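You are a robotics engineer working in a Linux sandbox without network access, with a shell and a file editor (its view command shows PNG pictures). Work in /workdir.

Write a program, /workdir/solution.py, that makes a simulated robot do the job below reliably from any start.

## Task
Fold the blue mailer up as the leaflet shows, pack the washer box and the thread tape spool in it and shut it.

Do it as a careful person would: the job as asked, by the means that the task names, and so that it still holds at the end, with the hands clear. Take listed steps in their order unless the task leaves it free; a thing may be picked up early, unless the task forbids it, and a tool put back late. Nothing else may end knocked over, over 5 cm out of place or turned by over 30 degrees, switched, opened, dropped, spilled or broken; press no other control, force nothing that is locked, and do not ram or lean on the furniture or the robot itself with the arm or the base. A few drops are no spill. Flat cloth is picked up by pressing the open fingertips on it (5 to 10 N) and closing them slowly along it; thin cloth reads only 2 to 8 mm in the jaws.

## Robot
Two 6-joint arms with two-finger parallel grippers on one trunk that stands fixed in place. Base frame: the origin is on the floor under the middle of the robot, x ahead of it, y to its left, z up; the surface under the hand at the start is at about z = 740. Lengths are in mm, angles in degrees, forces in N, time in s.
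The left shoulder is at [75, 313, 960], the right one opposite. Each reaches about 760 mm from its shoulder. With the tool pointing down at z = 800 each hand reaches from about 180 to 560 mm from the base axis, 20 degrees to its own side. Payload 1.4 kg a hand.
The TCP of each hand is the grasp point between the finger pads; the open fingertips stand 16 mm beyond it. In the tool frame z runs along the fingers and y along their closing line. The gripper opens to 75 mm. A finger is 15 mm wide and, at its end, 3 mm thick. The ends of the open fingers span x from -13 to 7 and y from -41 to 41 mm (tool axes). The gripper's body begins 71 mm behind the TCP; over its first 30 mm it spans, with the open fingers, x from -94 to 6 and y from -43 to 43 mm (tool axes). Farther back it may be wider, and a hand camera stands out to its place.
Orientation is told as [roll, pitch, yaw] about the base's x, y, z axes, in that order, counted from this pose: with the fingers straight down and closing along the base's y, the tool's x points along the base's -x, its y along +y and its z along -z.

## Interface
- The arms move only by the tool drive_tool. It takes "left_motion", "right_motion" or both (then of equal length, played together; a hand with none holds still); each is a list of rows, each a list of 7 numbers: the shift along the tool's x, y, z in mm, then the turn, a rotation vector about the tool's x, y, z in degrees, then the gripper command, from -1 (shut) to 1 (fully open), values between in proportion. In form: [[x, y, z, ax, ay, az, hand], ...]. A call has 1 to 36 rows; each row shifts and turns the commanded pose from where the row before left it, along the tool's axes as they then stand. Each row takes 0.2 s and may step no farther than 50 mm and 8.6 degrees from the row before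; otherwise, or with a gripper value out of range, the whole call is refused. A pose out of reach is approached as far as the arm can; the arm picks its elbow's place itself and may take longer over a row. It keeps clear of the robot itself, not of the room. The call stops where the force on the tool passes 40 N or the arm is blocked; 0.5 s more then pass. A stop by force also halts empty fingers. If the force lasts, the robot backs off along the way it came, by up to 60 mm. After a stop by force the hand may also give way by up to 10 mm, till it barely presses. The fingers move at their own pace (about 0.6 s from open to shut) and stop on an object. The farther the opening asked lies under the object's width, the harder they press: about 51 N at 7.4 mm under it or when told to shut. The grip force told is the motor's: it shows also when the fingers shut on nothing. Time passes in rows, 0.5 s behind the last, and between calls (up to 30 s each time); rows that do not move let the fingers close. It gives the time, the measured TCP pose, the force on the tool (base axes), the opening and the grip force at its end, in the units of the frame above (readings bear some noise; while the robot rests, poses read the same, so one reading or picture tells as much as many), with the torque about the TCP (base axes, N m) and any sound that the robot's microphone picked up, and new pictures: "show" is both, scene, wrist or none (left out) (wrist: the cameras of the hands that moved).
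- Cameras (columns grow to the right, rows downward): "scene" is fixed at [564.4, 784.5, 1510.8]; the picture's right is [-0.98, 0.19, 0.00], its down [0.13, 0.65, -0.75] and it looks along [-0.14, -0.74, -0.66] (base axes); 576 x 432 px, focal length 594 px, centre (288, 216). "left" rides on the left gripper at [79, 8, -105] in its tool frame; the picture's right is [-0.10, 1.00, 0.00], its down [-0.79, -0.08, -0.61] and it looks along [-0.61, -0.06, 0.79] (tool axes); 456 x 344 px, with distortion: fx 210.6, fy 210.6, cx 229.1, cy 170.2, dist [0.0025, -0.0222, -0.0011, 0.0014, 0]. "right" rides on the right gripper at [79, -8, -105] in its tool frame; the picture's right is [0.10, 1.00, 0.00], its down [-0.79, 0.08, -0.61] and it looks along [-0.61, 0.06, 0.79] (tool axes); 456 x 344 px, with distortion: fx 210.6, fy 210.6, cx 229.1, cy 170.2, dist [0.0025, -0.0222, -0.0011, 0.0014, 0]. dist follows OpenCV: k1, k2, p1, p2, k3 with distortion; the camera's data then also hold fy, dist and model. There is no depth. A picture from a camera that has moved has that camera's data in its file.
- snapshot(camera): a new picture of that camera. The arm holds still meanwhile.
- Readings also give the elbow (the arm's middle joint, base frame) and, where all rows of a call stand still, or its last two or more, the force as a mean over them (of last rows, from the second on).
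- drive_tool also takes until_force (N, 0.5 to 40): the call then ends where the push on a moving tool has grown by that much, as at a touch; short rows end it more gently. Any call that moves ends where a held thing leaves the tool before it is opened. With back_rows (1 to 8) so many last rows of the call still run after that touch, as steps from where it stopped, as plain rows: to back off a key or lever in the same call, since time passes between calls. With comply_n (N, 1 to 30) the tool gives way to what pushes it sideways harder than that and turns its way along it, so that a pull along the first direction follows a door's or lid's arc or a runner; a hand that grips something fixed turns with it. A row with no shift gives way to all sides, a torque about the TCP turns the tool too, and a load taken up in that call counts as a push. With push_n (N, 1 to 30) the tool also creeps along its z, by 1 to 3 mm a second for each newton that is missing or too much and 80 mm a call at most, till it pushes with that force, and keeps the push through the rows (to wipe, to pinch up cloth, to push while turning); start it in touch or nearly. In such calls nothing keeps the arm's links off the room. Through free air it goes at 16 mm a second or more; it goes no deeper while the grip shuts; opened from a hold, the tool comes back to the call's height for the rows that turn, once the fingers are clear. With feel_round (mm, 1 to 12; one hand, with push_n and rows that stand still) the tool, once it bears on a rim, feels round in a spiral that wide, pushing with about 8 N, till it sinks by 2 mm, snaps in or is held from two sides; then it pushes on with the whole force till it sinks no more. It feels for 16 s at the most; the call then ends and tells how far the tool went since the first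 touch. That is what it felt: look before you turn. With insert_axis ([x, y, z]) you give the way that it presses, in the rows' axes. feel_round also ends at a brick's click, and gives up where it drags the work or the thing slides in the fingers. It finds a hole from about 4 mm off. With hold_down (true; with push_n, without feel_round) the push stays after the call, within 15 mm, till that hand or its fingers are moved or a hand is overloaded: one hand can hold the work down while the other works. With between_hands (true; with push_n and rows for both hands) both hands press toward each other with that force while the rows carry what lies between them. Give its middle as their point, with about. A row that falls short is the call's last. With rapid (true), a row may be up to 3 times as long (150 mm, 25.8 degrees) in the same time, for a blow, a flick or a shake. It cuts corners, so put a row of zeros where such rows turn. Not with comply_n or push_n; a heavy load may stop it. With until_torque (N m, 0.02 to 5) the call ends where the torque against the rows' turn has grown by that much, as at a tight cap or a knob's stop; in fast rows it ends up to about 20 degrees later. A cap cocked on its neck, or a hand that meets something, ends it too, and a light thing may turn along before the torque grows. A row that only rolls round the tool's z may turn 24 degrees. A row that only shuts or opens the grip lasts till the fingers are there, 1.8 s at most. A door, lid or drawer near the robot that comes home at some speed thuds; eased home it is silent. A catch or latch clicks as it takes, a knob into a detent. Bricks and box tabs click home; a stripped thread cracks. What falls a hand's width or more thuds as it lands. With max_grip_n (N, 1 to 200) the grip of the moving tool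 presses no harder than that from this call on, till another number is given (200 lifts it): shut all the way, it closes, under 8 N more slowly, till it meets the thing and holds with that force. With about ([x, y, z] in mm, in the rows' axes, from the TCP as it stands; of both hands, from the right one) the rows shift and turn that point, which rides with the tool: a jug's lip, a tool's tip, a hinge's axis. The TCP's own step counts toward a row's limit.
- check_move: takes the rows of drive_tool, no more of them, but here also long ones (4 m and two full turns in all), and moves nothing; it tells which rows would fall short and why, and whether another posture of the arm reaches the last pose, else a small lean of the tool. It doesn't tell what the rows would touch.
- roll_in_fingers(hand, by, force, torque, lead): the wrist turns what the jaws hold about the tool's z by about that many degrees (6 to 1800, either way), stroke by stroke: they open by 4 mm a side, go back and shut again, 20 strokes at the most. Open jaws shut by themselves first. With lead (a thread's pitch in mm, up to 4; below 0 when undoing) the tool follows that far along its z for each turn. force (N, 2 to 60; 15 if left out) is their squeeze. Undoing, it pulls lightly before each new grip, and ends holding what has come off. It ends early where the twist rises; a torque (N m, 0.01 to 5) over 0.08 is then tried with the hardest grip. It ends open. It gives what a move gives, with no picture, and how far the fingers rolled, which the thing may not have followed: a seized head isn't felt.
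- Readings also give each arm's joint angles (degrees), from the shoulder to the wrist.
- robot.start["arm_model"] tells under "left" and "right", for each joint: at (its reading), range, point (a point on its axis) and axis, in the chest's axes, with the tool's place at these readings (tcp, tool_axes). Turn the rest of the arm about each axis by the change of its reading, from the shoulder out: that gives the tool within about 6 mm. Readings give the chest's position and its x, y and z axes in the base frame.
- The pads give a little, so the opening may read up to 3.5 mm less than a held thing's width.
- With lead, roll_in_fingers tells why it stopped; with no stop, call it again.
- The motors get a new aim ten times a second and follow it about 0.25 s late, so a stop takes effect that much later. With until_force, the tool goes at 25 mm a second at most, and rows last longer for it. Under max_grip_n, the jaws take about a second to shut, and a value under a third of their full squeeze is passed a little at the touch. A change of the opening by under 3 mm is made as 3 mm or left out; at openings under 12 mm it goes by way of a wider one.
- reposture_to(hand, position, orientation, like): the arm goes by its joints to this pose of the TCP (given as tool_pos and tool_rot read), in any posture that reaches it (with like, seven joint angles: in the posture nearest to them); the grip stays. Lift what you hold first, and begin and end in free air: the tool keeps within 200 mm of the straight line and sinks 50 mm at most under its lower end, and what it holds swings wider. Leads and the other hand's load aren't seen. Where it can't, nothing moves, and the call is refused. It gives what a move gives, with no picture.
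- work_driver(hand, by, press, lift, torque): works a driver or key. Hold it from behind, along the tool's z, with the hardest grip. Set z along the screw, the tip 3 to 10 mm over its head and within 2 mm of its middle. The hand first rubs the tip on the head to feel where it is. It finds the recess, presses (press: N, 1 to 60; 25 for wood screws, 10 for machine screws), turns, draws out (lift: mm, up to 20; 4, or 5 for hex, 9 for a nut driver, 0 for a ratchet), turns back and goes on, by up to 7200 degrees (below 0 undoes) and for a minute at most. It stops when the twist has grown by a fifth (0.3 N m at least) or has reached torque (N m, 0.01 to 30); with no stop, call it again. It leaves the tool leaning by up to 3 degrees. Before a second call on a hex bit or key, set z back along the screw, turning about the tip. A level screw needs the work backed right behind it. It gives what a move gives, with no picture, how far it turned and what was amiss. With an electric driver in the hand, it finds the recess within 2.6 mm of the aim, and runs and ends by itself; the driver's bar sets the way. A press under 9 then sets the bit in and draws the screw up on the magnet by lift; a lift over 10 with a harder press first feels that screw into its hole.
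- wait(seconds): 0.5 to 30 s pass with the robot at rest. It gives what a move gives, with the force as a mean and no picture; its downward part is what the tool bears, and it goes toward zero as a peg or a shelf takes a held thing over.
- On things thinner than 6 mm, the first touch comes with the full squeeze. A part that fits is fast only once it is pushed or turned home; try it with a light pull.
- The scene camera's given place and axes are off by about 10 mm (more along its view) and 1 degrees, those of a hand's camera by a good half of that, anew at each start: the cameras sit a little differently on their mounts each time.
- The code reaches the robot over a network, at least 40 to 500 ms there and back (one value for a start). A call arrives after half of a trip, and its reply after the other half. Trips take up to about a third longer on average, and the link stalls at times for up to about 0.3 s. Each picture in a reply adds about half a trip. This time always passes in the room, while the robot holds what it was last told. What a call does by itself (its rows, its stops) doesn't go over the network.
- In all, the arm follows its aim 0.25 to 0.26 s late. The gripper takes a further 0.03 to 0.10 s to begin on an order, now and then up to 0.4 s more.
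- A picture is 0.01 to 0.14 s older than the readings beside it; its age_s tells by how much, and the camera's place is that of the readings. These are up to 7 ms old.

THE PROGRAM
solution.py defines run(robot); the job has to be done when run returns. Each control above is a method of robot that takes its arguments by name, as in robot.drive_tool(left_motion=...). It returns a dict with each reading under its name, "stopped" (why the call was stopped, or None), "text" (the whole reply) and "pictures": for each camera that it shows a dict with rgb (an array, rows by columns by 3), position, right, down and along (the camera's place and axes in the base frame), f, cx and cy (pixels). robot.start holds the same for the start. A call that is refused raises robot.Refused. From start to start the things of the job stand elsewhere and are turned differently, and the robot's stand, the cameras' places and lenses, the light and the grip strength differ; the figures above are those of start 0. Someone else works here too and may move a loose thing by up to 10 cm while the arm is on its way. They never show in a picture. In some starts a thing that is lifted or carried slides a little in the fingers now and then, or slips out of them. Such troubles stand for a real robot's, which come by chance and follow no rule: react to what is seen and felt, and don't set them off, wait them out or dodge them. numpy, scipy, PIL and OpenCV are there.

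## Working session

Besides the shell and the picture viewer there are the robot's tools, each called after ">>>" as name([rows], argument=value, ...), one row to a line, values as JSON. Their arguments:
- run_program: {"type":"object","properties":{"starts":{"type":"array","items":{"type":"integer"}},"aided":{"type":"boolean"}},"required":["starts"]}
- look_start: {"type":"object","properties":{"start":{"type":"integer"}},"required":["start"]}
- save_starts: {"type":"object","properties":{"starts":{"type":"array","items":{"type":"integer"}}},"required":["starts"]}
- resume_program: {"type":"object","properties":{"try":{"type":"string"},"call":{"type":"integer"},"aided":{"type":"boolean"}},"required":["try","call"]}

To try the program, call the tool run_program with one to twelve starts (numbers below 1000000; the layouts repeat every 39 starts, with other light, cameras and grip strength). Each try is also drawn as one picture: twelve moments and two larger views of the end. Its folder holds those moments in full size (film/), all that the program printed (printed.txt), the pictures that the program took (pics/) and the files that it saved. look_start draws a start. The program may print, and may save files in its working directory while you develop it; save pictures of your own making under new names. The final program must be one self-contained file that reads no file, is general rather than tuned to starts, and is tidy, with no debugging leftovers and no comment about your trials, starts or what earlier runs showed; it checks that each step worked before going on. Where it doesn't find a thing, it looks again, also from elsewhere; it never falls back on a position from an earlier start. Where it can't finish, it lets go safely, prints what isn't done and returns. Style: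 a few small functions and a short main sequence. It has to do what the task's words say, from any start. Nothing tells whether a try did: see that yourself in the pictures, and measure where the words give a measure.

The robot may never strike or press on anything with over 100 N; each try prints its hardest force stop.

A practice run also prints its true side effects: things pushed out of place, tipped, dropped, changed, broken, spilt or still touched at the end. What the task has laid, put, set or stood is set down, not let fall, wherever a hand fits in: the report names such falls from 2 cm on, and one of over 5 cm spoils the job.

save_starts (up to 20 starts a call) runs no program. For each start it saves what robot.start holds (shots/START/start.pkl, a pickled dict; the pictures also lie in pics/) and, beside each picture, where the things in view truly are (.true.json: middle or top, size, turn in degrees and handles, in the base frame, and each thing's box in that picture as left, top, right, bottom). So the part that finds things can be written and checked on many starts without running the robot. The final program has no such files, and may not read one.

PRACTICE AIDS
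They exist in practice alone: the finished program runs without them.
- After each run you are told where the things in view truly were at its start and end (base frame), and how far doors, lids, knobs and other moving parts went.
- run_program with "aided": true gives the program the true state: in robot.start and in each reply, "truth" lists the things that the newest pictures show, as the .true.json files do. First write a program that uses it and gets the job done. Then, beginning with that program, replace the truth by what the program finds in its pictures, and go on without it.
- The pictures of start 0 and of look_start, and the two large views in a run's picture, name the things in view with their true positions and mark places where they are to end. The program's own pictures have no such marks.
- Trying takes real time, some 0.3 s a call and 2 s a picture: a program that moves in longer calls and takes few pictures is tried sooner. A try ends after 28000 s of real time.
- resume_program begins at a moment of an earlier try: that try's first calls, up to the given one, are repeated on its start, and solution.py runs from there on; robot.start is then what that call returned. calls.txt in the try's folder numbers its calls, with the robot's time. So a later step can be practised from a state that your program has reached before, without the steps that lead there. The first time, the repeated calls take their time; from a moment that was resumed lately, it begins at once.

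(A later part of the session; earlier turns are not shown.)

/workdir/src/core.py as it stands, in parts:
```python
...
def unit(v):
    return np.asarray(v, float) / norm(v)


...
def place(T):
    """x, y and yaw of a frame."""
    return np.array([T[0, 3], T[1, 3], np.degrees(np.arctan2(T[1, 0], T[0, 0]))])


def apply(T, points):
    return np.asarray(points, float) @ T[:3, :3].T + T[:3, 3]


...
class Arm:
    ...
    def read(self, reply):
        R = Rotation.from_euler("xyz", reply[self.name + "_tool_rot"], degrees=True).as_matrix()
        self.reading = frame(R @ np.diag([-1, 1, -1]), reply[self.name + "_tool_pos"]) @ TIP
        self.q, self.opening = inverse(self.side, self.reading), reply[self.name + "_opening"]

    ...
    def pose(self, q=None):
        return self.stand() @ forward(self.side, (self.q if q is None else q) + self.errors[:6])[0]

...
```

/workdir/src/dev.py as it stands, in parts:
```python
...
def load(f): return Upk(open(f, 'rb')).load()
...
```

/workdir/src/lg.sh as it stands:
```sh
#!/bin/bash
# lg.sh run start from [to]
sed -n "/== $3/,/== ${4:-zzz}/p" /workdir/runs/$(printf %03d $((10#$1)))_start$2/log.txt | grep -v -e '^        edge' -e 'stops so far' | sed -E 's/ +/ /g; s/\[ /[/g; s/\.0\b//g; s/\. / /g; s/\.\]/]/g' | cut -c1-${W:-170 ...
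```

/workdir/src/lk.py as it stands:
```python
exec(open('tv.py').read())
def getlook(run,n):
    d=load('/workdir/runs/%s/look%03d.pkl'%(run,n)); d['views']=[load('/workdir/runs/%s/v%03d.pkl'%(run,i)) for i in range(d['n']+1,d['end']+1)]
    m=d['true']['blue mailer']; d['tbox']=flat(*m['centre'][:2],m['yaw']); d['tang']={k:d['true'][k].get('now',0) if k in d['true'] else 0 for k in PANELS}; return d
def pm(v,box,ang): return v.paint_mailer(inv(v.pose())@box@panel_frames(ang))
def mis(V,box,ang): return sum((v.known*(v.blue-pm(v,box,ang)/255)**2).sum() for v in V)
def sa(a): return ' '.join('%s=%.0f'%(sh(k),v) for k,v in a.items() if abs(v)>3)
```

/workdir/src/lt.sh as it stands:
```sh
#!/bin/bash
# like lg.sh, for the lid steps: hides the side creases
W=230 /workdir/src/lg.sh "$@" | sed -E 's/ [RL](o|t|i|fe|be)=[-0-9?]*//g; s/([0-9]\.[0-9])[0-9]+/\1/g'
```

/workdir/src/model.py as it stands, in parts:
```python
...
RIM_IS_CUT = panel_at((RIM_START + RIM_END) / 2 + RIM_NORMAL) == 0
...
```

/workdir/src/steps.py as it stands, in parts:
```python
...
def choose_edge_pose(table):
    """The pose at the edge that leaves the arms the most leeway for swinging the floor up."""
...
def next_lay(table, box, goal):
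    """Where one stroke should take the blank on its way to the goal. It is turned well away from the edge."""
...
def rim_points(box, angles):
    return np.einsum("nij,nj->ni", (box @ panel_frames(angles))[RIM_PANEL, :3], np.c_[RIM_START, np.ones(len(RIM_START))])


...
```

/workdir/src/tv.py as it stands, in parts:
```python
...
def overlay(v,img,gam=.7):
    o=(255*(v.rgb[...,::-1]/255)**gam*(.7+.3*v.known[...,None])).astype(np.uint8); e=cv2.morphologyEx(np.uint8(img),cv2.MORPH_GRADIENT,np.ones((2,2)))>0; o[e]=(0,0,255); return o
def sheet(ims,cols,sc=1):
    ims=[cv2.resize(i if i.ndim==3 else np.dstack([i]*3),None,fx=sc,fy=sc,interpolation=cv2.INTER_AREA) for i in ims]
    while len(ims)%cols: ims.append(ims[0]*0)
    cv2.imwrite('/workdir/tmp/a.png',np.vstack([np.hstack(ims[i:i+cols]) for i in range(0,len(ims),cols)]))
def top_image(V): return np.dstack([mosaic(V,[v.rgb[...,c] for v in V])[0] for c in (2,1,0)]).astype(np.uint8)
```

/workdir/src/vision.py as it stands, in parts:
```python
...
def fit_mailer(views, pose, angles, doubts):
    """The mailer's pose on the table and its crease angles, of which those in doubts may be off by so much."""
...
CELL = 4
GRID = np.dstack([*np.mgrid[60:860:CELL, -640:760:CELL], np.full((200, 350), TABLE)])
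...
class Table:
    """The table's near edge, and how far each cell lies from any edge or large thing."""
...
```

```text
truly, at the end (base frame, mm): blue mailer right wall top middle [363.0, -95.0, 799.0], turned to 92.9 degrees (shut 90.0, open 0.0); blue mailer left wall top middle [375.0, 76.0, 799.0], turned to 92.5 degrees (shut 90.0, open 0.0); blue mailer right outer wall middle [363.0, -98.0, 771.0], turned to 89.5 degrees (shut 90.0, open 0.0); blue mailer right inner wall middle [363.0, -91.0, 771.0], turned to 86.4 degrees (shut 90.0, open 0.0); blue mailer right lid wing middle [365.0, -85.0, 776.0], turned to 94.7 degrees (shut 90.0, open 0.0); blue mailer left outer wall middle [375.0, 79.0, 771.0], turned to 89.5 degrees (shut 90.0, open 0.0); blue mailer left inner wall middle [374.0, 72.0, 771.0], turned to 86.8 degrees (shut 90.0, open 0.0); blue mailer left lid wing middle [375.0, 66.0, 776.0], turned to 92.7 degrees (shut 90.0, open 0.0); blue mailer lid middle [369.0, -10.0, 797.0], turned to 91.3 degrees (shut 90.0, open 0.0); blue mailer front wall middle [315.0, -6.0, 770.0], turned to 89.3 degrees (shut 90.0, open 0.0); blue mailer back wall middle [422.0, -13.0, 771.0], turned to 91.2 degrees (shut 90.0, open 0.0); leaflet middle [742.0, -364.0, 873.0], turned -147.0 degrees
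truly, parts that move: blue mailer right outer wall turns from 90 (shut) to 0 (open) degrees: -0 at the start, -0 to 90.4 on the way, 89.5 at the end; blue mailer right back ear turns from 90 (shut) to 0 (open) degrees: 0 at the start, -3.6 to 153.5 on the way, 89.5 at the end; blue mailer back wall turns from 90 (shut) to 0 (open) degrees: -0 at the start, -0 to 137.3 on the way, 91.2 at the end; blue mailer right wall top turns from 90 (shut) to 0 (open) degrees: 0 at the start, -0.2 to 99.2 on the way, 92.9 at the end; blue mailer right front ear turns from 90 (shut) to 0 (open) degrees: -0 at the start, -5.6 to 161.9 on the way, 89.5 at the end; blue mailer right inner wall turns from 90 (shut) to 0 (open) degrees: 0 at the start, 0 to 109.7 on the way, 86.4 at the end; blue mailer front wall turns from 90 (shut) to 0 (open) degrees: 0 at the start, 0 to 138.7 on the way, 89.3 at the end; blue mailer right lid wing turns from 90 (shut) to 0 (open) degrees: 0 at the start, -2.1 to 165.5 on the way, 94.7 at the end

start 9: the program ran to its end; ended at 642 s after 259 calls; force stops 0; side effects: none; picture: runs/064_start9/film.png
truly, at the start (base frame, mm): blue mailer middle [386.0, 10.0, 741.0], turned -135.0 degrees; washer box middle [566.0, 293.0, 749.0], turned -117.0 degrees; blue mailer inside top [389.0, 7.0, 743.0], turned -135.0 degrees; thread tape spool middle [629.0, 184.0, 748.0], turned 45.0 degrees; blue mailer right outer wall middle [303.0, -73.0, 741.0], turned to -0.0 degrees (shut 90.0, open 0.0); blue mailer right wall top middle [280.0, -96.0, 741.0], turned to 0.0 degrees (shut 90.0, open 0.0); blue mailer right back ear middle [367.0, -124.0, 741.0], turned to 0.0 degrees (shut 90.0, open 0.0); blue mailer right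 inner wall middle [257.0, -118.0, 741.0], turned to 0.0 degrees (shut 90.0, open 0.0); blue mailer right front ear middle [251.0, -9.0, 741.0], turned to -0.0 degrees (shut 90.0, open 0.0); blue mailer back wall middle [445.0, -49.0, 741.0], turned to -0.0 degrees (shut 90.0, open 0.0); blue mailer front wall middle [327.0, 69.0, 741.0], turned to 0.0 degrees (shut 90.0, open 0.0); blue mailer right lid wing middle [433.0, -176.0, 741.0], turned to 0.0 degrees (shut 90.0, open 0.0); blue mailer lid middle [502.0, -106.0, 741.0], turned to -0.0 degrees (shut 90.0, open 0.0); blue mailer left outer wall middle [469.0, 93.0, 741.0], turned to -0.0 degrees (shut 90.0, open 0.0); blue mailer left back ear middle [520.0, 29.0, 741.0], turned to 0.0 degrees (shut 90.0, open 0.0); blue mailer left front ear middle [405.0, 145.0, 741.0], turned to -0.0 degrees (shut 90.0, open 0.0)
truly, at the end (base frame, mm): blue mailer right wall top middle [374.0, -92.0, 799.0], turned to 92.9 degrees (shut 90.0, open 0.0); blue mailer left wall top middle [387.0, 78.0, 799.0], turned to 92.7 degrees (shut 90.0, open 0.0); blue mailer right outer wall middle [373.0, -95.0, 771.0], turned to 89.5 degrees (shut 90.0, open 0.0); blue mailer right inner wall middle [374.0, -88.0, 771.0], turned to 86.4 degrees (shut 90.0, open 0.0); blue mailer right lid wing middle [375.0, -82.0, 776.0], turned to 94.3 degrees (shut 90.0, open 0.0); blue mailer left outer wall middle [387.0, 82.0, 771.0], turned to 89.5 degrees (shut 90.0, open 0.0); blue mailer left inner wall middle [387.0, 74.0, 771.0], turned to 86.6 degrees (shut 90.0, open 0.0); blue mailer left lid wing middle [387.0, 69.0, 776.0], turned to 92.7 degrees (shut 90.0, open 0.0); blue mailer lid middle [381.0, -7.0, 797.0], turned to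 91.5 degrees (shut 90.0, open 0.0); blue mailer front wall middle [326.0, -2.0, 770.0], turned to 89.4 degrees (shut 90.0, open 0.0); blue mailer back wall middle [433.0, -11.0, 771.0], turned to 91.1 degrees (shut 90.0, open 0.0); leaflet middle [696.0, -300.0, 873.0], turned -135.0 degrees
truly, parts that move: blue mailer right outer wall turns from 90 (shut) to 0 (open) degrees: -0 at the start, -0 to 90.5 on the way, 89.5 at the end; blue mailer right wall top turns from 90 (shut) to 0 (open) degrees: 0 at the start, -0.1 to 99 on the way, 92.9 at the end; blue mailer right back ear turns from 90 (shut) to 0 (open) degrees: 0 at the start, -3.7 to 148.8 on the way, 89.5 at the end; blue mailer right inner wall turns from 90 (shut) to 0 (open) degrees: 0 at the start, 0 to 108.6 on the way, 86.4 at the end; blue mailer right front ear turns from 90 (shut) to 0 (open) degrees: -0 at the start, -4.8 to 161.8 on the way, 89.5 at the end; blue mailer back wall turns from 90 (shut) to 0 (open) degrees: -0 at the start, -0 to 137.3 on the way, 91.1 at the end; blue mailer front wall turns from 90 (shut) to 0 (open) degrees: 0 at the start, 0 to 138.2 on the way, 89.4 at the end; blue mailer right lid wing turns from 90 (shut) to 0 (open) degrees: 0 at the start, -1.2 to 161.9 on the way, 94.3 at the end

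start 10: the program ran to its end; ended at 667 s after 222 calls; force stops 0; side effects: none; picture: runs/064_start10/film.png
truly, at the start (base frame, mm): blue mailer middle [355.0, -5.0, 741.0], turned -106.0 degrees; washer box middle [520.0, 244.0, 749.0], turned 136.0 degrees; blue mailer inside top [359.0, -6.0, 743.0], turned -106.0 degrees; thread tape spool middle [595.0, 122.0, 748.0], turned 8.0 degrees; blue mailer right front ear middle [246.0, -86.0, 741.0], turned to -0.0 degrees (shut 90.0, open 0.0); blue mailer front wall middle [276.0, 19.0, 741.0], turned to 0.0 degrees (shut 90.0, open 0.0); blue mailer right outer wall middle [322.0, -118.0, 741.0], turned to -0.0 degrees (shut 90.0, open 0.0); blue mailer right wall top middle [313.0, -149.0, 741.0], turned to 0.0 degrees (shut 90.0, open 0.0); blue mailer right inner wall middle [304.0, -179.0, 741.0], turned to 0.0 degrees (shut 90.0, open 0.0); blue mailer right back ear middle [403.0, -132.0, 741.0], turned to 0.0 degrees (shut 90.0, open 0.0); blue mailer back wall middle [435.0, -28.0, 741.0], turned to -0.0 degrees (shut 90.0, open 0.0); blue mailer left front ear middle [307.0, 122.0, 741.0], turned to -0.0 degrees (shut 90.0, open 0.0); blue mailer left outer wall middle [388.0, 108.0, 741.0], turned to -0.0 degrees (shut 90.0, open 0.0); blue mailer left wall top middle [397.0, 139.0, 741.0], turned to 0.0 degrees (shut 90.0, open 0.0); blue mailer left back ear middle [464.0, 76.0, 741.0], turned to 0.0 degrees (shut 90.0, open 0.0); blue mailer right lid wing middle [485.0, -146.0, 741.0], turned to 0.0 degrees (shut 90.0, open 0.0)
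truly, at the end (base frame, mm): blue mailer middle [378.0, -8.0, 741.0], turned -96.0 degrees; blue mailer right wall top middle [369.0, -93.0, 799.0], turned to 93.0 degrees (shut 90.0, open 0.0); blue mailer left wall top middle [386.0, 77.0, 799.0], turned to 92.4 degrees (shut 90.0, open 0.0); blue mailer right outer wall middle [369.0, -96.0, 771.0], turned to 89.5 degrees (shut 90.0, open 0.0); blue mailer right inner wall middle [370.0, -89.0, 771.0], turned to 86.3 degrees (shut 90.0, open 0.0); blue mailer right lid wing middle [371.0, -83.0, 776.0], turned to 93.7 degrees (shut 90.0, open 0.0); blue mailer left outer wall middle [386.0, 80.0, 771.0], turned to 89.5 degrees (shut 90.0, open 0.0); blue mailer left inner wall middle [386.0, 73.0, 771.0], turned to 86.9 degrees (shut 90.0, open 0.0); blue mailer left lid wing middle [386.0, 67.0, 776.0], turned to 96.0 degrees (shut 90.0, open 0.0); blue mailer lid middle [378.0, -8.0, 797.0], turned to 91.4 degrees (shut 90.0, open 0.0); blue mailer front wall middle [324.0, -2.0, 770.0], turned to 89.3 degrees (shut 90.0, open 0.0); blue mailer back wall middle [431.0, -13.0, 771.0], turned to 91.1 degrees (shut 90.0, open 0.0); leaflet middle [679.0, -282.0, 873.0], turned -128.0 degrees
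truly, parts that move: blue mailer right front ear turns from 90 (shut) to 0 (open) degrees: -0 at the start, -4.7 to 157.9 on the way, 89.5 at the end; blue mailer front wall turns from 90 (shut) to 0 (open) degrees: 0 at the start, 0 to 138.1 on the way, 89.3 at the end; blue mailer right outer wall turns from 90 (shut) to 0 (open) degrees: -0 at the start, -0 to 90.4 on the way, 89.5 at the end; blue mailer right wall top turns from 90 (shut) to 0 (open) degrees: 0 at the start, -0.2 to 99.2 on the way, 93 at the end; blue mailer right inner wall turns from 90 (shut) to 0 (open) degrees: 0 at the start, 0 to 101 on the way, 86.3 at the end; blue mailer right back ear turns from 90 (shut) to 0 (open) degrees: 0 at the start, -3.6 to 153.9 on the way, 89.5 at the end; blue mailer back wall turns from 90 (shut) to 0 (open) degrees: -0 at the start, -0 to 137.6 on the way, 91.1 at the end; blue mailer left front ear turns from 90 (shut) to 0 (open) degrees: -0 at the start, -4.7 to 155.7 on the way, 89.5 at the end

start 11: the program ran to its end; ended at 619 s after 245 calls; force stops 0; side effects: none; picture: runs/064_start11/film.png
truly, at the start (base frame, mm): blue mailer middle [315.0, -202.0, 741.0], turned -135.0 degrees; washer box middle [522.0, 64.0, 749.0], turned 63.0 degrees; blue mailer inside top [318.0, -205.0, 743.0], turned -135.0 degrees; thread tape spool middle [559.0, -28.0, 748.0], turned 45.0 degrees; blue mailer right outer wall middle [232.0, -285.0, 741.0], turned to -0.0 degrees (shut 90.0, open 0.0); blue mailer right back ear middle [296.0, -336.0, 741.0], turned to 0.0 degrees (shut 90.0, open 0.0); blue mailer back wall middle [374.0, -261.0, 741.0], turned to -0.0 degrees (shut 90.0, open 0.0); blue mailer right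 wall top middle [209.0, -308.0, 741.0], turned to 0.0 degrees (shut 90.0, open 0.0); blue mailer right front ear middle [180.0, -221.0, 741.0], turned to -0.0 degrees (shut 90.0, open 0.0); blue mailer right inner wall middle [187.0, -330.0, 741.0], turned to 0.0 degrees (shut 90.0, open 0.0); blue mailer front wall middle [257.0, -143.0, 741.0], turned to 0.0 degrees (shut 90.0, open 0.0); blue mailer right lid wing middle [362.0, -388.0, 741.0], turned to 0.0 degrees (shut 90.0, open 0.0); blue mailer lid middle [431.0, -318.0, 741.0], turned to -0.0 degrees (shut 90.0, open 0.0); blue mailer left back ear middle [449.0, -183.0, 741.0], turned to 0.0 degrees (shut 90.0, open 0.0); blue mailer left outer wall middle [398.0, -119.0, 741.0], turned to -0.0 degrees (shut 90.0, open 0.0); blue mailer left front ear middle [334.0, -67.0, 741.0], turned to -0.0 degrees (shut 90.0, open 0.0)
truly, at the end (base frame, mm): blue mailer right wall top middle [396.0, -105.0, 799.0], turned to 92.9 degrees (shut 90.0, open 0.0); blue mailer left wall top middle [403.0, 65.0, 799.0], turned to 92.4 degrees (shut 90.0, open 0.0); blue mailer right outer wall middle [395.0, -108.0, 771.0], turned to 89.5 degrees (shut 90.0, open 0.0); blue mailer right inner wall middle [396.0, -101.0, 771.0], turned to 86.4 degrees (shut 90.0, open 0.0); blue mailer right lid wing middle [397.0, -95.0, 776.0], turned to 95.8 degrees (shut 90.0, open 0.0); blue mailer left outer wall middle [404.0, 69.0, 771.0], turned to 89.5 degrees (shut 90.0, open 0.0); blue mailer left inner wall middle [403.0, 62.0, 771.0], turned to 86.9 degrees (shut 90.0, open 0.0); blue mailer left lid wing middle [404.0, 56.0, 776.0], turned to 94.1 degrees (shut 90.0, open 0.0); blue mailer lid middle [400.0, -20.0,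 797.0], turned to 91.4 degrees (shut 90.0, open 0.0); blue mailer front wall middle [345.0, -17.0, 770.0], turned to 89.3 degrees (shut 90.0, open 0.0); blue mailer back wall middle [453.0, -22.0, 771.0], turned to 91.2 degrees (shut 90.0, open 0.0); leaflet middle [625.0, -512.0, 873.0], turned -135.0 degrees
truly, parts that move: blue mailer right outer wall turns from 90 (shut) to 0 (open) degrees: -0 at the start, -0 to 90.4 on the way, 89.5 at the end; blue mailer right back ear turns from 90 (shut) to 0 (open) degrees: 0 at the start, -4 to 153.7 on the way, 89.5 at the end; blue mailer back wall turns from 90 (shut) to 0 (open) degrees: -0 at the start, -0 to 137.4 on the way, 91.2 at the end; blue mailer right wall top turns from 90 (shut) to 0 (open) degrees: 0 at the start, -0.2 to 98.5 on the way, 92.9 at the end; blue mailer right front ear turns from 90 (shut) to 0 (open) degrees: -0 at the start, -4.8 to 159.4 on the way, 89.5 at the end; blue mailer right inner wall turns from 90 (shut) to 0 (open) degrees: 0 at the start, 0 to 107.5 on the way, 86.4 at the end; blue mailer front wall turns from 90 (shut) to 0 (open) degrees: 0 at the start, 0 to 138.2 on the way, 89.3 at the end; blue mailer right lid wing turns from 90 (shut) to 0 (open) degrees: 0 at the start, -1.5 to 163.1 on the way, 95.8 at the end
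TROUBLE fold_first_wing a wing doesn't stay in

start 12: the program ran to its end; ended at 781 s after 332 calls; force stops 0; side effects: none; picture: runs/064_start12/film.png
truly, at the start (base frame, mm): blue mailer middle [251.0, -128.0, 741.0], turned -139.0 degrees; washer box middle [430.0, 102.0, 749.0], turned -136.0 degrees; blue mailer inside top [254.0, -131.0, 743.0], turned -139.0 degrees; thread tape spool middle [528.0, 100.0, 748.0], turned 54.0 degrees; blue mailer back wall middle [306.0, -191.0, 741.0], turned to -0.0 degrees (shut 90.0, open 0.0); blue mailer lid middle [359.0, -252.0, 741.0], turned to -0.0 degrees (shut 90.0, open 0.0); blue mailer right lid wing middle [286.0, -317.0, 741.0], turned to 0.0 degrees (shut 90.0, open 0.0); blue mailer left lid wing middle [434.0, -188.0, 741.0], turned to 0.0 degrees (shut 90.0, open 0.0); blue mailer right back ear middle [223.0, -261.0, 741.0], turned to 0.0 degrees (shut 90.0, open 0.0); blue mailer left back ear middle [387.0, -118.0, 741.0], turned to 0.0 degrees (shut 90.0, open 0.0); blue mailer tuck flap middle [410.0, -310.0, 741.0], turned to -0.0 degrees (shut 90.0, open 0.0); blue mailer right outer wall middle [163.0, -205.0, 741.0], turned to -0.0 degrees (shut 90.0, open 0.0); blue mailer left outer wall middle [340.0, -51.0, 741.0], turned to -0.0 degrees (shut 90.0, open 0.0); blue mailer right wall top middle [138.0, -226.0, 741.0], turned to 0.0 degrees (shut 90.0, open 0.0); blue mailer left wall top middle [364.0, -29.0, 741.0], turned to 0.0 degrees (shut 90.0, open 0.0); blue mailer front wall middle [197.0, -66.0, 741.0], turned to 0.0 degrees (shut 90.0, open 0.0)
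truly, at the end (base frame, mm): blue mailer middle [365.0, 8.0, 741.0], turned -101.0 degrees; washer box middle [369.0, 42.0, 752.0], turned 168.0 degrees; blue mailer inside top [369.0, 7.0, 743.0], turned -101.0 degrees; thread tape spool middle [366.0, -23.0, 751.0], turned 163.0 degrees; blue mailer left lid wing middle [380.0, 81.0, 823.0], turned to 95.6 degrees (shut 90.0, open 0.0); blue mailer left wall top middle [382.0, 92.0, 799.0], turned to 92.5 degrees (shut 90.0, open 0.0); blue mailer right lid wing middle [352.0, -66.0, 823.0], turned to 93.9 degrees (shut 90.0, open 0.0); blue mailer right wall top middle [349.0, -76.0, 799.0], turned to 92.7 degrees (shut 90.0, open 0.0); blue mailer left front ear middle [352.0, 97.0, 769.0], turned to 89.5 degrees (shut 90.0, open 0.0); blue mailer left outer wall middle [382.0, 95.0, 771.0], turned to 89.5 degrees (shut 90.0, open 0.0); blue mailer left inner wall middle [381.0, 88.0, 771.0], turned to 86.7 degrees (shut 90.0, open 0.0); blue mailer right outer wall middle [349.0, -79.0, 771.0], turned to 89.5 degrees (shut 90.0, open 0.0); blue mailer right inner wall middle [350.0, -72.0, 771.0], turned to 86.6 degrees (shut 90.0, open 0.0); blue mailer tuck flap middle [327.0, 15.0, 858.0], turned to 87.2 degrees (shut 90.0, open 0.0); blue mailer lid middle [381.0, 5.0, 837.0], turned to 42.7 degrees (shut 90.0, open 0.0); blue mailer front wall middle [312.0, 18.0, 770.0], turned to 89.7 degrees (shut 90.0, open 0.0)
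truly, parts that move: blue mailer back wall turns from 90 (shut) to 0 (open) degrees: -0 at the start, -0.2 to 137.6 on the way, 91.3 at the end; blue mailer lid turns from 90 (shut) to 0 (open) degrees: -0 at the start, -1.5 to 72.5 on the way, 42.7 at the end; blue mailer right lid wing turns from 90 (shut) to 0 (open) degrees: 0 at the start, -1.5 to 159.7 on the way, 93.9 at the end; blue mailer left lid wing turns from 90 (shut) to 0 (open) degrees: 0 at the start, 0 to 162.6 on the way, 95.6 at the end; blue mailer right back ear turns from 90 (shut) to 0 (open) degrees: 0 at the start, -3.7 to 151.5 on the way, 89.5 at the end; blue mailer left back ear turns from 90 (shut) to 0 (open) degrees: 0 at the start, -1.2 to 155.4 on the way, 89.5 at the end; blue mailer tuck flap turns from 90 (shut) to 0 (open) degrees: -0 at the start, -1.4 to 157.3 on the way, 87.2 at the end; blue mailer right outer wall turns from 90 (shut) to 0 (open) degrees: -0 at the start, -0.3 to 90.4 on the way, 89.5 at the end
TROUBLE clear_way the thread tape spool wasn't caught
TROUBLE slide_to_edge stopped in row 1 (left hand): the arm was blocked (hand on the other arm); the commanded pose is now the measured one
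TROUBLE swing_floor the front wall wasn't caught
TROUBLE shut the flap slips from the fingers
TROUBLE shut the flap slips from the fingers
TROUBLE shut the flap slips from the fingers
TROUBLE shut the flap slips from the fingers
FAILED shut the flap slips from the fingers
```

```bash
cd /workdir/src
./lt.sh 64 12 shut | cut -c1-150 | head -60
```

```text
== shut (call 239)
 #242 shut:1440 t657 r p[2 -3 134] e[2.3 -6.9 5.7] o35.6
 LOOK 244 shut:1442 cpu 1.4 est [396.8 0.3 -91.3] front=89 back=92 lid=25 flap=107 Rw=87 Lw=94
 true [406, 2, 741] -92 t0 front=90 back=91 lid=26 flap=105 Rw=94 Lw=96
 TEXT 245 stopped in row 1 (right hand): the held thing left the tool; the commanded pose is now the measured one
 #246 tighten_wedge:1429 t662 r p[3 -2 128] e[3.3 -7.7 2 ] o27.8
 LOOK 248 tighten_wedge:1430 cpu 1.2 est [397.9 -5.2 -91.2] front=89 back=93 lid=29 flap=113 Rw=89 Lw=91
 true [407, 2, 741] -91 t0 front=90 back=91 lid=32 flap=119 Rw=94 Lw=96
 TEXT 249 stopped in row 1 (right hand): the held thing left the tool; the commanded pose is now the measured one
 #250 tighten_wedge:1429 t667 r p[-1 -1 126] e[4.9 -6 2.6] o24.8
 LOOK 252 tighten_wedge:1430 cpu 1.3 est [398 -3.6 -91.3] front=90 back=92 lid=32 flap=114 Rw=85 Lw=92
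 true [407, 2, 741] -91 t0 front=90 back=91 lid=33 flap=127 Rw=94 Lw=96
 TEXT 253 stopped in row 1 (right hand): the held thing left the tool; the commanded pose is now the measured one
 #254 tighten_wedge:1429 t672 r p[-1 -2 124] e[4.2 -7.3 2 ] o20.6
 LOOK 256 tighten_wedge:1430 cpu 1.2 est [397.7 -3.9 -91.2] front=90 back=92 lid=33 flap=114 Rw=84 Lw=91
 true [407, 2, 741] -91 t0 front=90 back=91 lid=35 flap=138 Rw=94 Lw=96
 #257 tighten_wedge:1429 t675 r p[-1 1 125] e[4.9 -4.2 5.1] o17.1
 LOOK 259 tighten_wedge:1430 cpu 1.4 est [397.9 -2.2 -91.3] front=89 back=94 lid=25 flap=116 Rw=81 Lw=89
 true [407, 2, 741] -91 t0 front=90 back=91 lid=32 flap=147 Rw=94 Lw=96
 #260 tighten_wedge:1429 t678 r p[-1 5 125] e[3.4 -0.5 6 ] o16.7
 LOOK 262 tighten_wedge:1430 cpu 1.4 est [397.9 -4.6 -91.4] front=89 back=93 lid=26 flap=114 Rw=81 Lw=88
 true [407, 2, 742] -91 t0 front=90 back=91 lid=31 flap=152 Rw=94 Lw=96
TROUBLE shut the flap slips from the fingers
 #263 get_clear:1468 t683 r p[5 7 227] e[-0.4 2 -0.4] o40.8
 #264 get_clear:1469 t687 r p[187 -45 148] e[0.3 -2.1 -2.4] o72.8
 LOOK 266 attempt:1477 cpu 1.3 est [395.8 -1 -91.2] front=89 back=91 lid=18 flap=110 Rw=84 Lw=92
 true [404, 1, 741] -92 t0 front=90? back=91? lid=17? flap=88 Rw=94 Lw=96
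 #267 shut:1440 t695 r p[5 5 125] e[4.8 1.2 -3.2] o35.6
 LOOK 269 shut:1442 cpu 1.3 est [383.7 -1.4 -94.7] front=90 back=91 lid=41 flap=89 Rw=84 Lw=93
 true [395, -1, 741] -95 t0 front=90 back=91 lid=41 flap=88 Rw=94 Lw=96
 #270 tighten_wedge:1429 t698 r p[3 19 117] e[5.8 3.3 -5.7] o23.5
 LOOK 272 tighten_wedge:1430 cpu 1.3 est [382.6 -1 -95 ] front=89 back=91 lid=40 flap=88 Rw=84 Lw=94
 true [393, -1, 741] -95 t0 front=90 back=91 lid=40 flap=88 Rw=94 Lw=96
 #273 tighten_wedge:1429 t701 r p[2 22 112] e[5.8 4.8 -4.9] o11.3
 LOOK 275 tighten_wedge:1430 cpu 1.3 est [381.7 0.2 -95.3] front=90 back=91 lid=39 flap=89 Rw=89 Lw=94
 true [393, 0, 741] -95 t0 front=90 back=91 lid=38 flap=88 Rw=94 Lw=96
 #276 tighten_wedge:1429 t704 r p[1 23 107] e[5.7 4.7 -3.5] o0
 LOOK 278 tighten_wedge:1430 cpu 1.4 est [370.4 5.4 -101.8] front=92 back=96 lid=25 flap=114 Rw=98 Lw=96
 true [384, 1, 741] -97 t0 front=90 back=91 lid=27 flap=87 Rw=94 Lw=96
 #279 tighten_wedge:1429 t707 r p[3 34 102] e[6.4 4.2 -7.1] o0
 LOOK 281 tighten_wedge:1430 cpu 1.3 est [367 2.2 -99.2] front=89 back=95 lid=23 flap=105 Rw=100 Lw=93
 true [380, 1, 741] -98 t0 front=90 back=91 lid=27 flap=87 Rw=94 Lw=96
 #282 tighten_wedge:1429 t710 r p[0 35 98] e[7 3 -7.7] o0
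 LOOK 284 tighten_wedge:1430 cpu 1.3 est [362.4 0.6 -99.3] front=89 back=96 lid=20 flap=106 Rw=101 Lw=91
 true [375, 2, 741] -98 t0 front=90 back=91 lid=25 flap=87 Rw=94 Lw=96
TROUBLE shut the flap slips from the fingers
 #285 get_clear:1468 t714 r p[3 40 219] e[0.2 1.6 4.7] o24
 #286 get_clear:1469 t718 r p[189 19 150] e[-1 0.9 0.3] o75
 LOOK 288 attempt:1477 cpu 1.2 est [355.2 1.6 -96.9] front=89 back=94 lid=17 flap=92 Rw=96 Lw=91
 true [362, 4, 741] -98 t0 front=90? back=91? lid=21? flap=87 Rw=94 Lw=96
 #289 shut:1440 t726 r p[6 -13 124] e[5.8 -17.2 -4.9] o35.9
 LOOK 291 shut:1442 cpu 1.3 est [354.1 1 -97.4] front=89 back=92 lid=52 flap=89 Rw=96 Lw=92
 true [362, 4, 741] -98 t0 front=90 back=91 lid=52 flap=87 Rw=94 Lw=96
 #292 tighten_wedge:1429 t729 r p[7 -7 116] e[8.6 -12.5 -6.9] o23.4
 LOOK 294 tighten_wedge:1430 cpu 1.3 est [366.2 -3.9 -94.7] front=74 back=89 lid=60 flap=90 Rw=96 Lw=92
 true [378, 2, 741] -95 t0 front=90 back=91 lid=58 flap=87 Rw=94 Lw=96
 #295 tighten_wedge:1429 t732 r p[2 -19 109] e[8.9 -11.9 -7.5] o11.6
 LOOK 297 tighten_wedge:1430 cpu 1.2 est [380 -4.3 -93.7] front=74 back=92 lid=61 flap=89 Rw=96 Lw=92
 true [389, 1, 741] -94 t0 front=90 back=91 lid=62 flap=87 Rw=94 Lw=96
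 #298 tighten_wedge:1429 t734 r p[1 -33 103] e[9 -12.4 -7.5] o0
```

```bash
cd /workdir/src; ./lt.sh 64 6 shut | cut -c1-150; for s in 1 2 3 5 7 9 10 11; do echo -n "$s: "; ./lt.sh 64 $s shut | grep -A1 LOOK | grep true | sed -E 's/.*lid=([-0-9?]*) flap=([-0-9?]*).*/\1,\2/' | tr '\n' ' '; ./lt.sh 64 $s wingL shut | grep true | tail -1 | sed -E 's/.*back=[0-9?]*//'; done
```

```text
== shut (call 239)
 TEXT 242 stopped in row 27 (right hand): the held thing left the tool; the commanded pose is now the measured one
 #243 shut:1440 t736 r p[2 -1 128] e[2.4 -5.6 -0.1] o35
 LOOK 245 shut:1442 cpu 1.3 est [390.9 -1.4 -92.2] front=90 back=91 lid=30 flap=110 Rw=96 Lw=92
 true [388, -3, 741] -92 t0 front=90 back=91 lid=29 flap=112 Rw=96 Lw=93
 TEXT 246 stopped in row 1 (right hand): the held thing left the tool; the commanded pose is now the measured one
 #247 tighten_wedge:1429 t742 r p[3 3 123] e[3.4 -4.2 -2.7] o30.6
 LOOK 249 tighten_wedge:1430 cpu 1.3 est [387.9 -1.9 -92.1] front=91 back=90 lid=30 flap=121 Rw=98 Lw=93
 true [386, -2, 741] -92 t0 front=90 back=91 lid=28 flap=132 Rw=95 Lw=93
 #250 swing_lid:1418 t747 r p[1 -7 106] e[2.4 -0.8 -5.8] o32
 LOOK 252 swing_lid:1420 cpu 1.5 est [383 -0.3 -92 ] front=91 back=90 lid=43 flap=144 Rw=96 Lw=93
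 true [381, -3, 741] -92 t0 front=90 back=91 lid=41 flap=138 Rw=95 Lw=93
 #253 swing_lid:1418 t752 r p[3 -22 72] e[3.3 -1.9 -5.9] o29.6
 LOOK 255 swing_lid:1420 cpu 1.6 est [381.3 -1.2 -91.8] front=89 back=93 lid=68 flap=143 Rw=96 Lw=93
 true [378, -3, 741] -92 t0 front=90 back=91 lid=70 flap=138 Rw=95 Lw=93
 #256 shut:1447 t757 r p[-1 -44 71] e[-1.2 2.7 -4.5] o66.6
 #257 shut:1448 t759 r p[-4 -51 56] e[-4.2 -0.2 2.8] o66.6
 #259 shut:1450 t778 r p[190 -25 148] e[0.6 -0.1 -1.7] o75.1
 LOOK 261 shut:1452 cpu 1.2 est [353.3 1.1 -92.2] front=90 back=92 lid=90 flap=88 Rw=96 Lw=93
 true [350, -1, 741] -92 t0 front=89? back=91? lid=86? flap=93? Rw=95 Lw=93
end 778.5 cpu 51
1: 24,112 26,122 46,123 75,120 92?,88?  flap=67? Rw=92 Lw=95
2: 22,107 26,123 52,125 72,123 91?,88?  flap=60? Rw=95 Lw=95
3: 21,121 48,122 75,116 91?,88?  flap=70? Rw=95 Lw=91
5: 25,109 26,118 28,128 52,131 74,130 91?,88?  flap=61? Rw=95 Lw=95
7: 26,106 29,133 46,133 72,132 91?,88?  flap=60? Rw=95 Lw=93
9: 22,113 24,123 47,122 75,118 92?,88?  flap=68? Rw=94 Lw=93
10: 24,111 28,125 47,128 73,126 91?,88?  flap=65? Rw=94 Lw=96
11: 25,117 26,126 47,128 74,125 91?,88?  flap=70? Rw=96 Lw=94
```

```bash
cd /workdir/src; cat > t17.py <<'EOF'
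exec(open('lk.py').read())
def wedge(box,pose,gap):
    T=inv(box)@pose
    tips=apply(T,[[3,gap/2,0],[3,-gap/2,0]])[:,1:]-[53.9,59.5]
    front,rear=sorted(tips,key=lambda t:t[0])
    up=unit(rear); ahead=np.array([-up[1],up[0]])
    u,v=front@up-104.7,front@ahead-1.5
    return np.degrees(np.arctan2(v,u)+1.5/np.hypot(u,v)), np.degrees(np.arctan2(-rear[0],rear[1]))+1, 104.7-norm(rear)
for run in sorted(glob.glob('/workdir/runs/06[24]_*')):
    run=run.split('/')[-1]; st=glob.glob('/workdir/runs/%s/st_*_shut.pkl'%run)
    if not st: continue
    n0=int(st[0].split('st_')[-1][:3]); out=[]
    for f in sorted(glob.glob('/workdir/runs/%s/look*.pkl'%run)):
        n=int(f[-7:-4])
        if n<=n0+3: continue
        d=getlook(run,n); v=[v for v in d['views'] if v.arm.side==1][0]
        if v.gap>60: break
        a,l,s=wedge(d['box2'],v.arm.pose(v.q),v.gap)
        out.append('%.0f/%.0f/%.0f(s%.0f l%+.0f)'%(d['tang']['flap'],a,d['angles2']['flap'],s,l-d['tang']['lid']-d['tang']['back']+90))
    print(run,' '.join(out))
EOF
python3 t17.py
```

```text
062_start13 107/105/108(s22 l+1) 117/116/119(s25 l+1) 126/126/130(s26 l+0) 127/126/131(s28 l-0) 126/122/138(s26 l-0)
062_start29 110/110/109(s26 l+0) 120/122/125(s28 l-0) 122/121/124(s29 l-0) 120/117/135(s28 l-0)
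062_start36 104/105/107(s22 l+0) 113/115/117(s23 l+1) 122/124/126(s26 l+0) 128/129/136(s30 l-0) 127/126/136(s28 l-0)
062_start43 110/109/109(s25 l+0) 124/124/126(s28 l-0) 124/125/138(s29 l-1) 122/120/140(s27 l-1)
062_start57 114/110/115(s24 l-0) 122/120/125(s27 l-1) 124/123/125(s30 l-1) 122/119/131(s29 l-1)
064_start1 112/110/112(s25 l+0) 122/119/125(s27 l-0) 123/122/124(s28 l-1) 120/116/134(s26 l-0)
064_start10 111/109/112(s24 l-0) 125/122/126(s28 l+0) 128/125/135(s30 l-0) 126/122/138(s30 l-0)
064_start11 117/110/119(s24 l-1) 126/120/126(s26 l-1) 128/123/130(s29 l-2) 125/122/137(s29 l-2)
064_start12 105/102/107(s22 l+1) 119/116/113(s24 l+1) 127/125/114(s26 l+1) 138/137/114(s26 l+1) 147/143/116(s24 l-5) 152/150/114(s28 l+2)
064_start2 107/105/108(s20 l+0) 123/122/126(s26 l+0) 125/122/130(s29 l-0) 123/121/126(s29 l-0)
064_start3 121/116/124(s26 l+0) 122/119/124(s30 l-1) 116/112/122(s29 l-1)
064_start5 109/105/109(s23 l+1) 118/116/112(s23 l+1) 128/126/123(s25 l+0) 131/128/131(s28 l+0) 130/129/123(s29 l-1)
064_start6 112/113/110(s28 l-0) 132/133/121(s35 l-2) 138/136/144(s40 l-2) 138/137/143(s38 l+1)
064_start7 106/106/106(s22 l-1) 133/133/131(s32 l-1) 133/133/127(s33 l-1) 132/131/134(s33 l-0)
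064_start9 113/109/116(s23 l-0) 123/118/126(s25 l-1) 122/120/125(s28 l-1) 118/116/130(s28 l-1)
```

```bash
cd /workdir/src; cat > t18.py <<'EOF'
exec(open('lk.py').read())
ims=[]
for run in ('064_start6','064_start5'):
    n=int(sorted(glob.glob('/workdir/runs/%s/look*.pkl'%run))[-1][-7:-4]); d=getlook(run,n)
    for lid in (92,90,87,84,81,78):
        A={**d['angles2'],'lid':lid,'flap':178.5-lid}
        b,a=fit_mailer(d['views'],d['box2'],A,{'front':1}); print(run,lid,'%.0f'%mis(d['views'],b,a),place(b))
    ims+=[overlay(v,pm(v,d['box2'],d['angles2']))[30:260,80:380] for v in d['views']]
sheet(ims,2,1.6)
EOF
python3 t18.py
```

```text
064_start6 92 6725 [353.2   1.1 -92.1]
064_start6 90 6753 [353.2   1.  -92.2]
064_start6 87 6715 [353.    1.1 -92.2]
064_start6 84 6698 [352.9   1.  -92.2]
064_start6 81 6693 [353.6   1.1 -92.1]
064_start6 78 7081 [353.7   1.  -92.1]
064_start5 92 3540 [366.1 -11.3 -94.8]
064_start5 90 3584 [366.5 -11.4 -94.9]
064_start5 87 3642 [366.1 -11.3 -94.9]
064_start5 84 3683 [366.1 -11.1 -94.9]
064_start5 81 3917 [366.  -11.5 -94.8]
064_start5 78 4342 [366.4 -11.9 -94.9]
```

View /workdir/tmp/a.png

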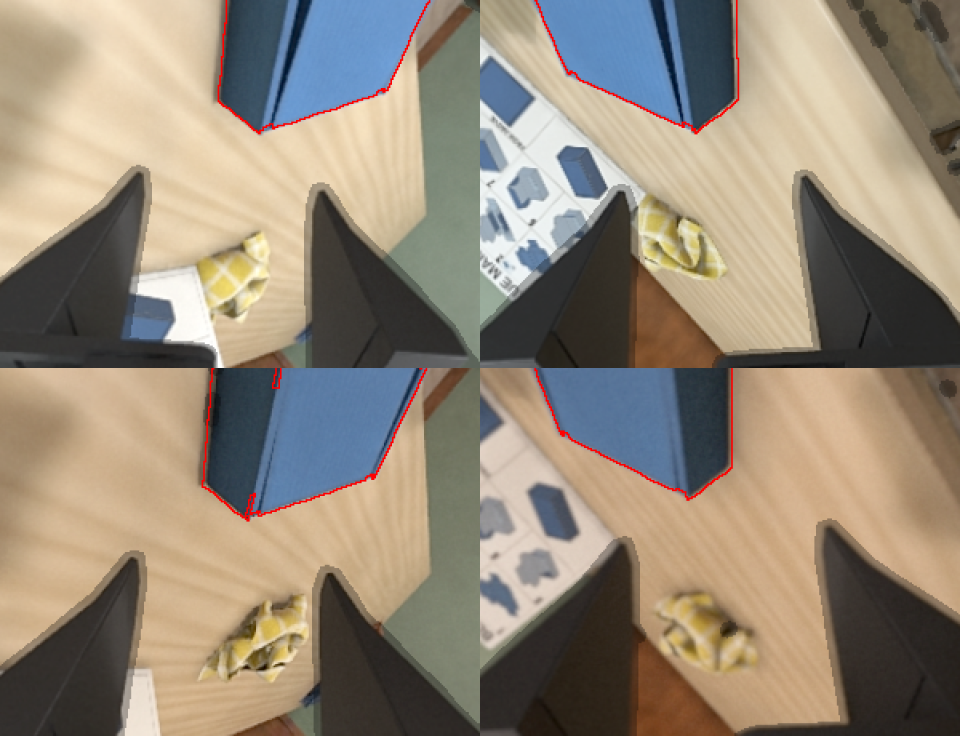

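View /workdir/runs/064_start6/film.png

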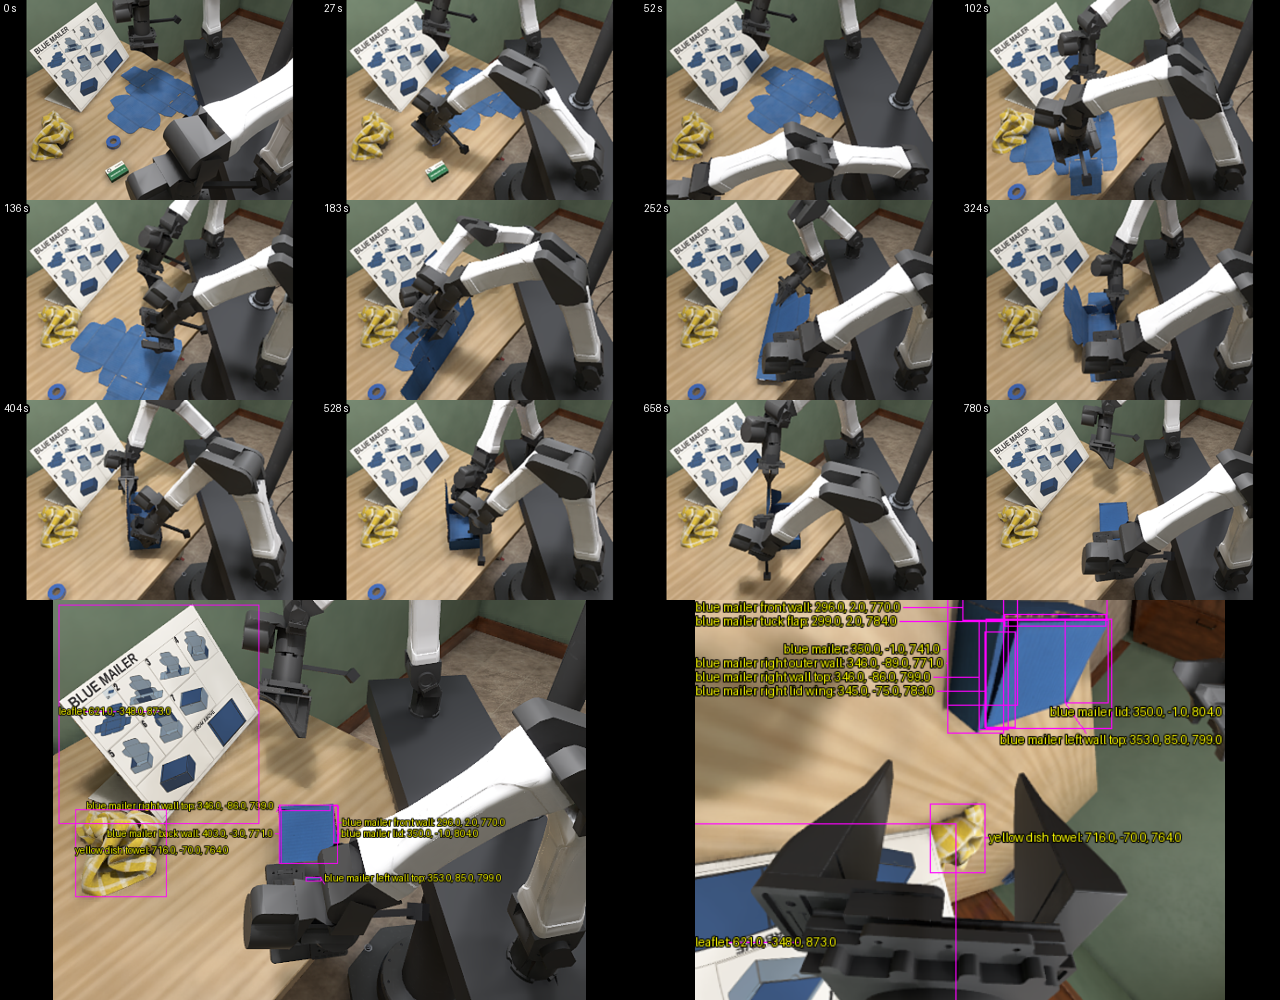

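```bash
cd /workdir/src; ./lg.sh 64 6 survey measure | grep -E "==|est|put:1246|put:1253|TEXT" | cut -c1-110; grep -m2 edge ../runs/064_start6/log.txt | cut -c1-80; python3 - <<'EOF'
import json,glob
for f in sorted(glob.glob('/workdir/shots/6/pics/*.true.json'))[:3]:
    for t in json.load(open(f)):
        if 'towel' in t['name']: print(t)
EOF
```

```text
== survey (call 0)
 LOOK 9 survey:798 cpu 1.6 est [297 -217.8 -46.1] 
== clearS (call 7)
 #17 put:1253 t32 l p[-50 583 9] e[-1.4 1.5 3.3] o49.6
== clearW (call 19)
 #28 put:1253 t52 l p[-165 604 6] e[-1.8 -2.2 2.5] o43.9
== slide (call 30)
 LOOK 35 stroke:880 cpu 0.8 est [354.2 -154.3 -46.8] 
 LOOK 38 stroke:880 cpu 0.8 est [406.1 -85 -48.3] 
 LOOK 41 stroke:880 cpu 0.9 est [460.1 -11.2 -49.6] 
 LOOK 44 stroke:880 cpu 0.9 est [464.5 7.7 -70.4] 
 LOOK 47 stroke:880 cpu 0.9 est [464.8 38.7 -90.6] 
 LOOK 50 stroke:880 cpu 1 est [471.2 61.6 -110.2] 
 LOOK 53 stroke:880 cpu 1 est [418.4 124.8 -119.6] 
 LOOK 56 stroke:880 cpu 1 est [408.2 130 -120.9] 
== measure (call 54)
        edge -45 112 goal None errors [-0.1  0.3 -0.4  0.1 -0.2 -1.4  0.2 -1.2  
        edge -45 112 goal [ 403.6  133.8 -121. ] errors [-0.   1.1 -0.5 -0.3 -0.Traceback (most recent call last):
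  File "<stdin>", line 4, in <module>
TypeError: string indices must be integers, not 'str'
```

```bash
cd /workdir/src; ls ../shots | sort -n | tr '\n' ' '; ls ../shots/6 ../shots/6/pics 2>/dev/null | head; python3 - <<'EOF'
import json,glob,numpy as np
for s in range(39):
    T={}
    for f in glob.glob('/workdir/shots/%d/**/*.true.json'%s,recursive=True):
        d=json.load(open(f)); 
        for t in (d if isinstance(d,list) else [v for v in d.values() if isinstance(v,list)][0]): T[t['name']]=t
    m=T.get('blue mailer'); tw=T.get('yellow dish towel'); lf=T.get('leaflet')
    print(s,m and (m['centre'][:2],m['yaw']),'towel',tw and (tw['centre'][:2],tw.get('size')),'leaf',lf and lf['centre'][:2],[k for k in T if not k.startswith('blue') and k not in('yellow dish towel','leaflet','washer box','thread tape spool')])
EOF
```

```text
0 1 2 3 4 5 6 7 8 9 10 11 12 13 14 15 16 17 18 19 20 21 22 23 24 25 26 27 28 29 30 31 32 33 34 35 36 37 38 ../shots/6:
pics
start.pkl

../shots/6/pics:
000_left.json
000_left.png
000_left.true.json
000_right.json
000_right.png
0 ([364.0, 16.0], -137.0) towel None leaf None []
1 ([354.0, -14.0], -127.0) towel None leaf None []
2 ([339.0, -33.0], -106.0) towel None leaf None []
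3 ([441.0, -101.0], -108.0) towel None leaf None []
4 ([519.0, -269.0], 121.0) towel None leaf None []
5 ([301.0, -83.0], -118.0) towel None leaf None []
6 ([299.0, -219.0], -46.0) towel None leaf None []
7 ([354.0, -116.0], -115.0) towel None leaf None []
8 ([454.0, -163.0], 119.0) towel None leaf None []
9 ([386.0, 10.0], -135.0) towel None leaf None []
10 ([355.0, -5.0], -106.0) towel None leaf None []
11 ([315.0, -202.0], -135.0) towel None leaf None []
12 ([251.0, -128.0], -139.0) towel None leaf None []
13 ([313.0, -136.0], -72.0) towel None leaf None []
14 ([286.0, -195.0], -156.0) towel None leaf None []
15 ([342.0, -252.0], -101.0) towel None leaf None []
16 ([313.0, -158.0], -143.0) towel None leaf None []
17 ([330.0, -77.0], -124.0) towel None leaf None []
18 ([421.0, -96.0], -135.0) towel None leaf None []
19 ([378.0, -156.0], -104.0) towel None leaf None []
20 ([359.0, -55.0], -130.0) towel None leaf None []
21 ([360.0, -64.0], -157.0) towel None leaf None []
22 ([244.0, -131.0], -135.0) towel None leaf [554.0, -441.0] []
23 ([378.0, 15.0], -136.0) towel None leaf None []
24 ([295.0, -96.0], -130.0) towel None leaf None []
25 ([386.0, -27.0], -100.0) towel None leaf None []
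26 ([530.0, 16.0], 140.0) towel None leaf None []
27 ([294.0, -46.0], -122.0) towel None leaf None []
28 ([277.0, -183.0], -124.0) towel None leaf None []
29 ([482.0, -197.0], -167.0) towel None leaf None []
30 ([416.0, -2.0], -166.0) towel None leaf None []
31 ([354.0, -127.0], -173.0) towel None leaf None []
32 ([312.0, -102.0], -172.0) towel None leaf None []
33 ([437.0, 83.0], -90.0) towel None leaf None []
34 ([306.0, -292.0], -122.0) towel None leaf None []
35 ([297.0, -203.0], -148.0) towel None leaf None []
36 ([421.0, -81.0], -70.0) towel None leaf None []
37 ([244.0, -131.0], -135.0) towel None leaf None []
38 ([322.0, -199.0], -130.0) towel None leaf None []
```

```bash
cd /workdir/src; cat > t19.py <<'EOF'
exec(open('tv.py').read())
ims=[]
def px(p): return np.int32((np.asarray(p)[...,:2]-GRID[0,0,:2])/CELL)[...,::-1]
for run in sys.argv[1:]:
    f=sorted(glob.glob('/workdir/runs/%s/st_*_clearS.pkl'%run))[0]; c=load(f)['cell']; V=[v for v,*_ in c.sights[0]]
    c.table=Table(V,c.lays[0])
    im=top_image(V).copy()
    e=cv2.morphologyEx(np.uint8(c.table.room>0),cv2.MORPH_GRADIENT,np.ones((2,2)))>0; im[e]=(0,0,255)
    goal=choose_edge_pose(c.table)
    lays=route(c.table,c.box,goal) if 'route' in globals() else None
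    if lays is None:
        lays=[c.box]
        for _ in range(14): lays.append(next_lay(c.table,lays[-1],goal))
    for i,l in enumerate(lays):
        for p in px(rim_points(l,{})[RIM_IS_CUT]): cv2.circle(im,tuple(map(int,p)),0,(255,255,255) if i<len(lays)-1 else (0,255,0))
    im=np.ascontiguousarray(im[::-1,::-1]); cv2.putText(im,run[9:]+' n%d'%len(lays),(5,15),0,.5,(0,255,255)); ims.append(im)
sheet(ims,3,1.15)
EOF
python3 t19.py 064_start{6,5,12,11,7,3} 062_start{13,36,8,43,29} 064_start2
```

```text
(no output)
```

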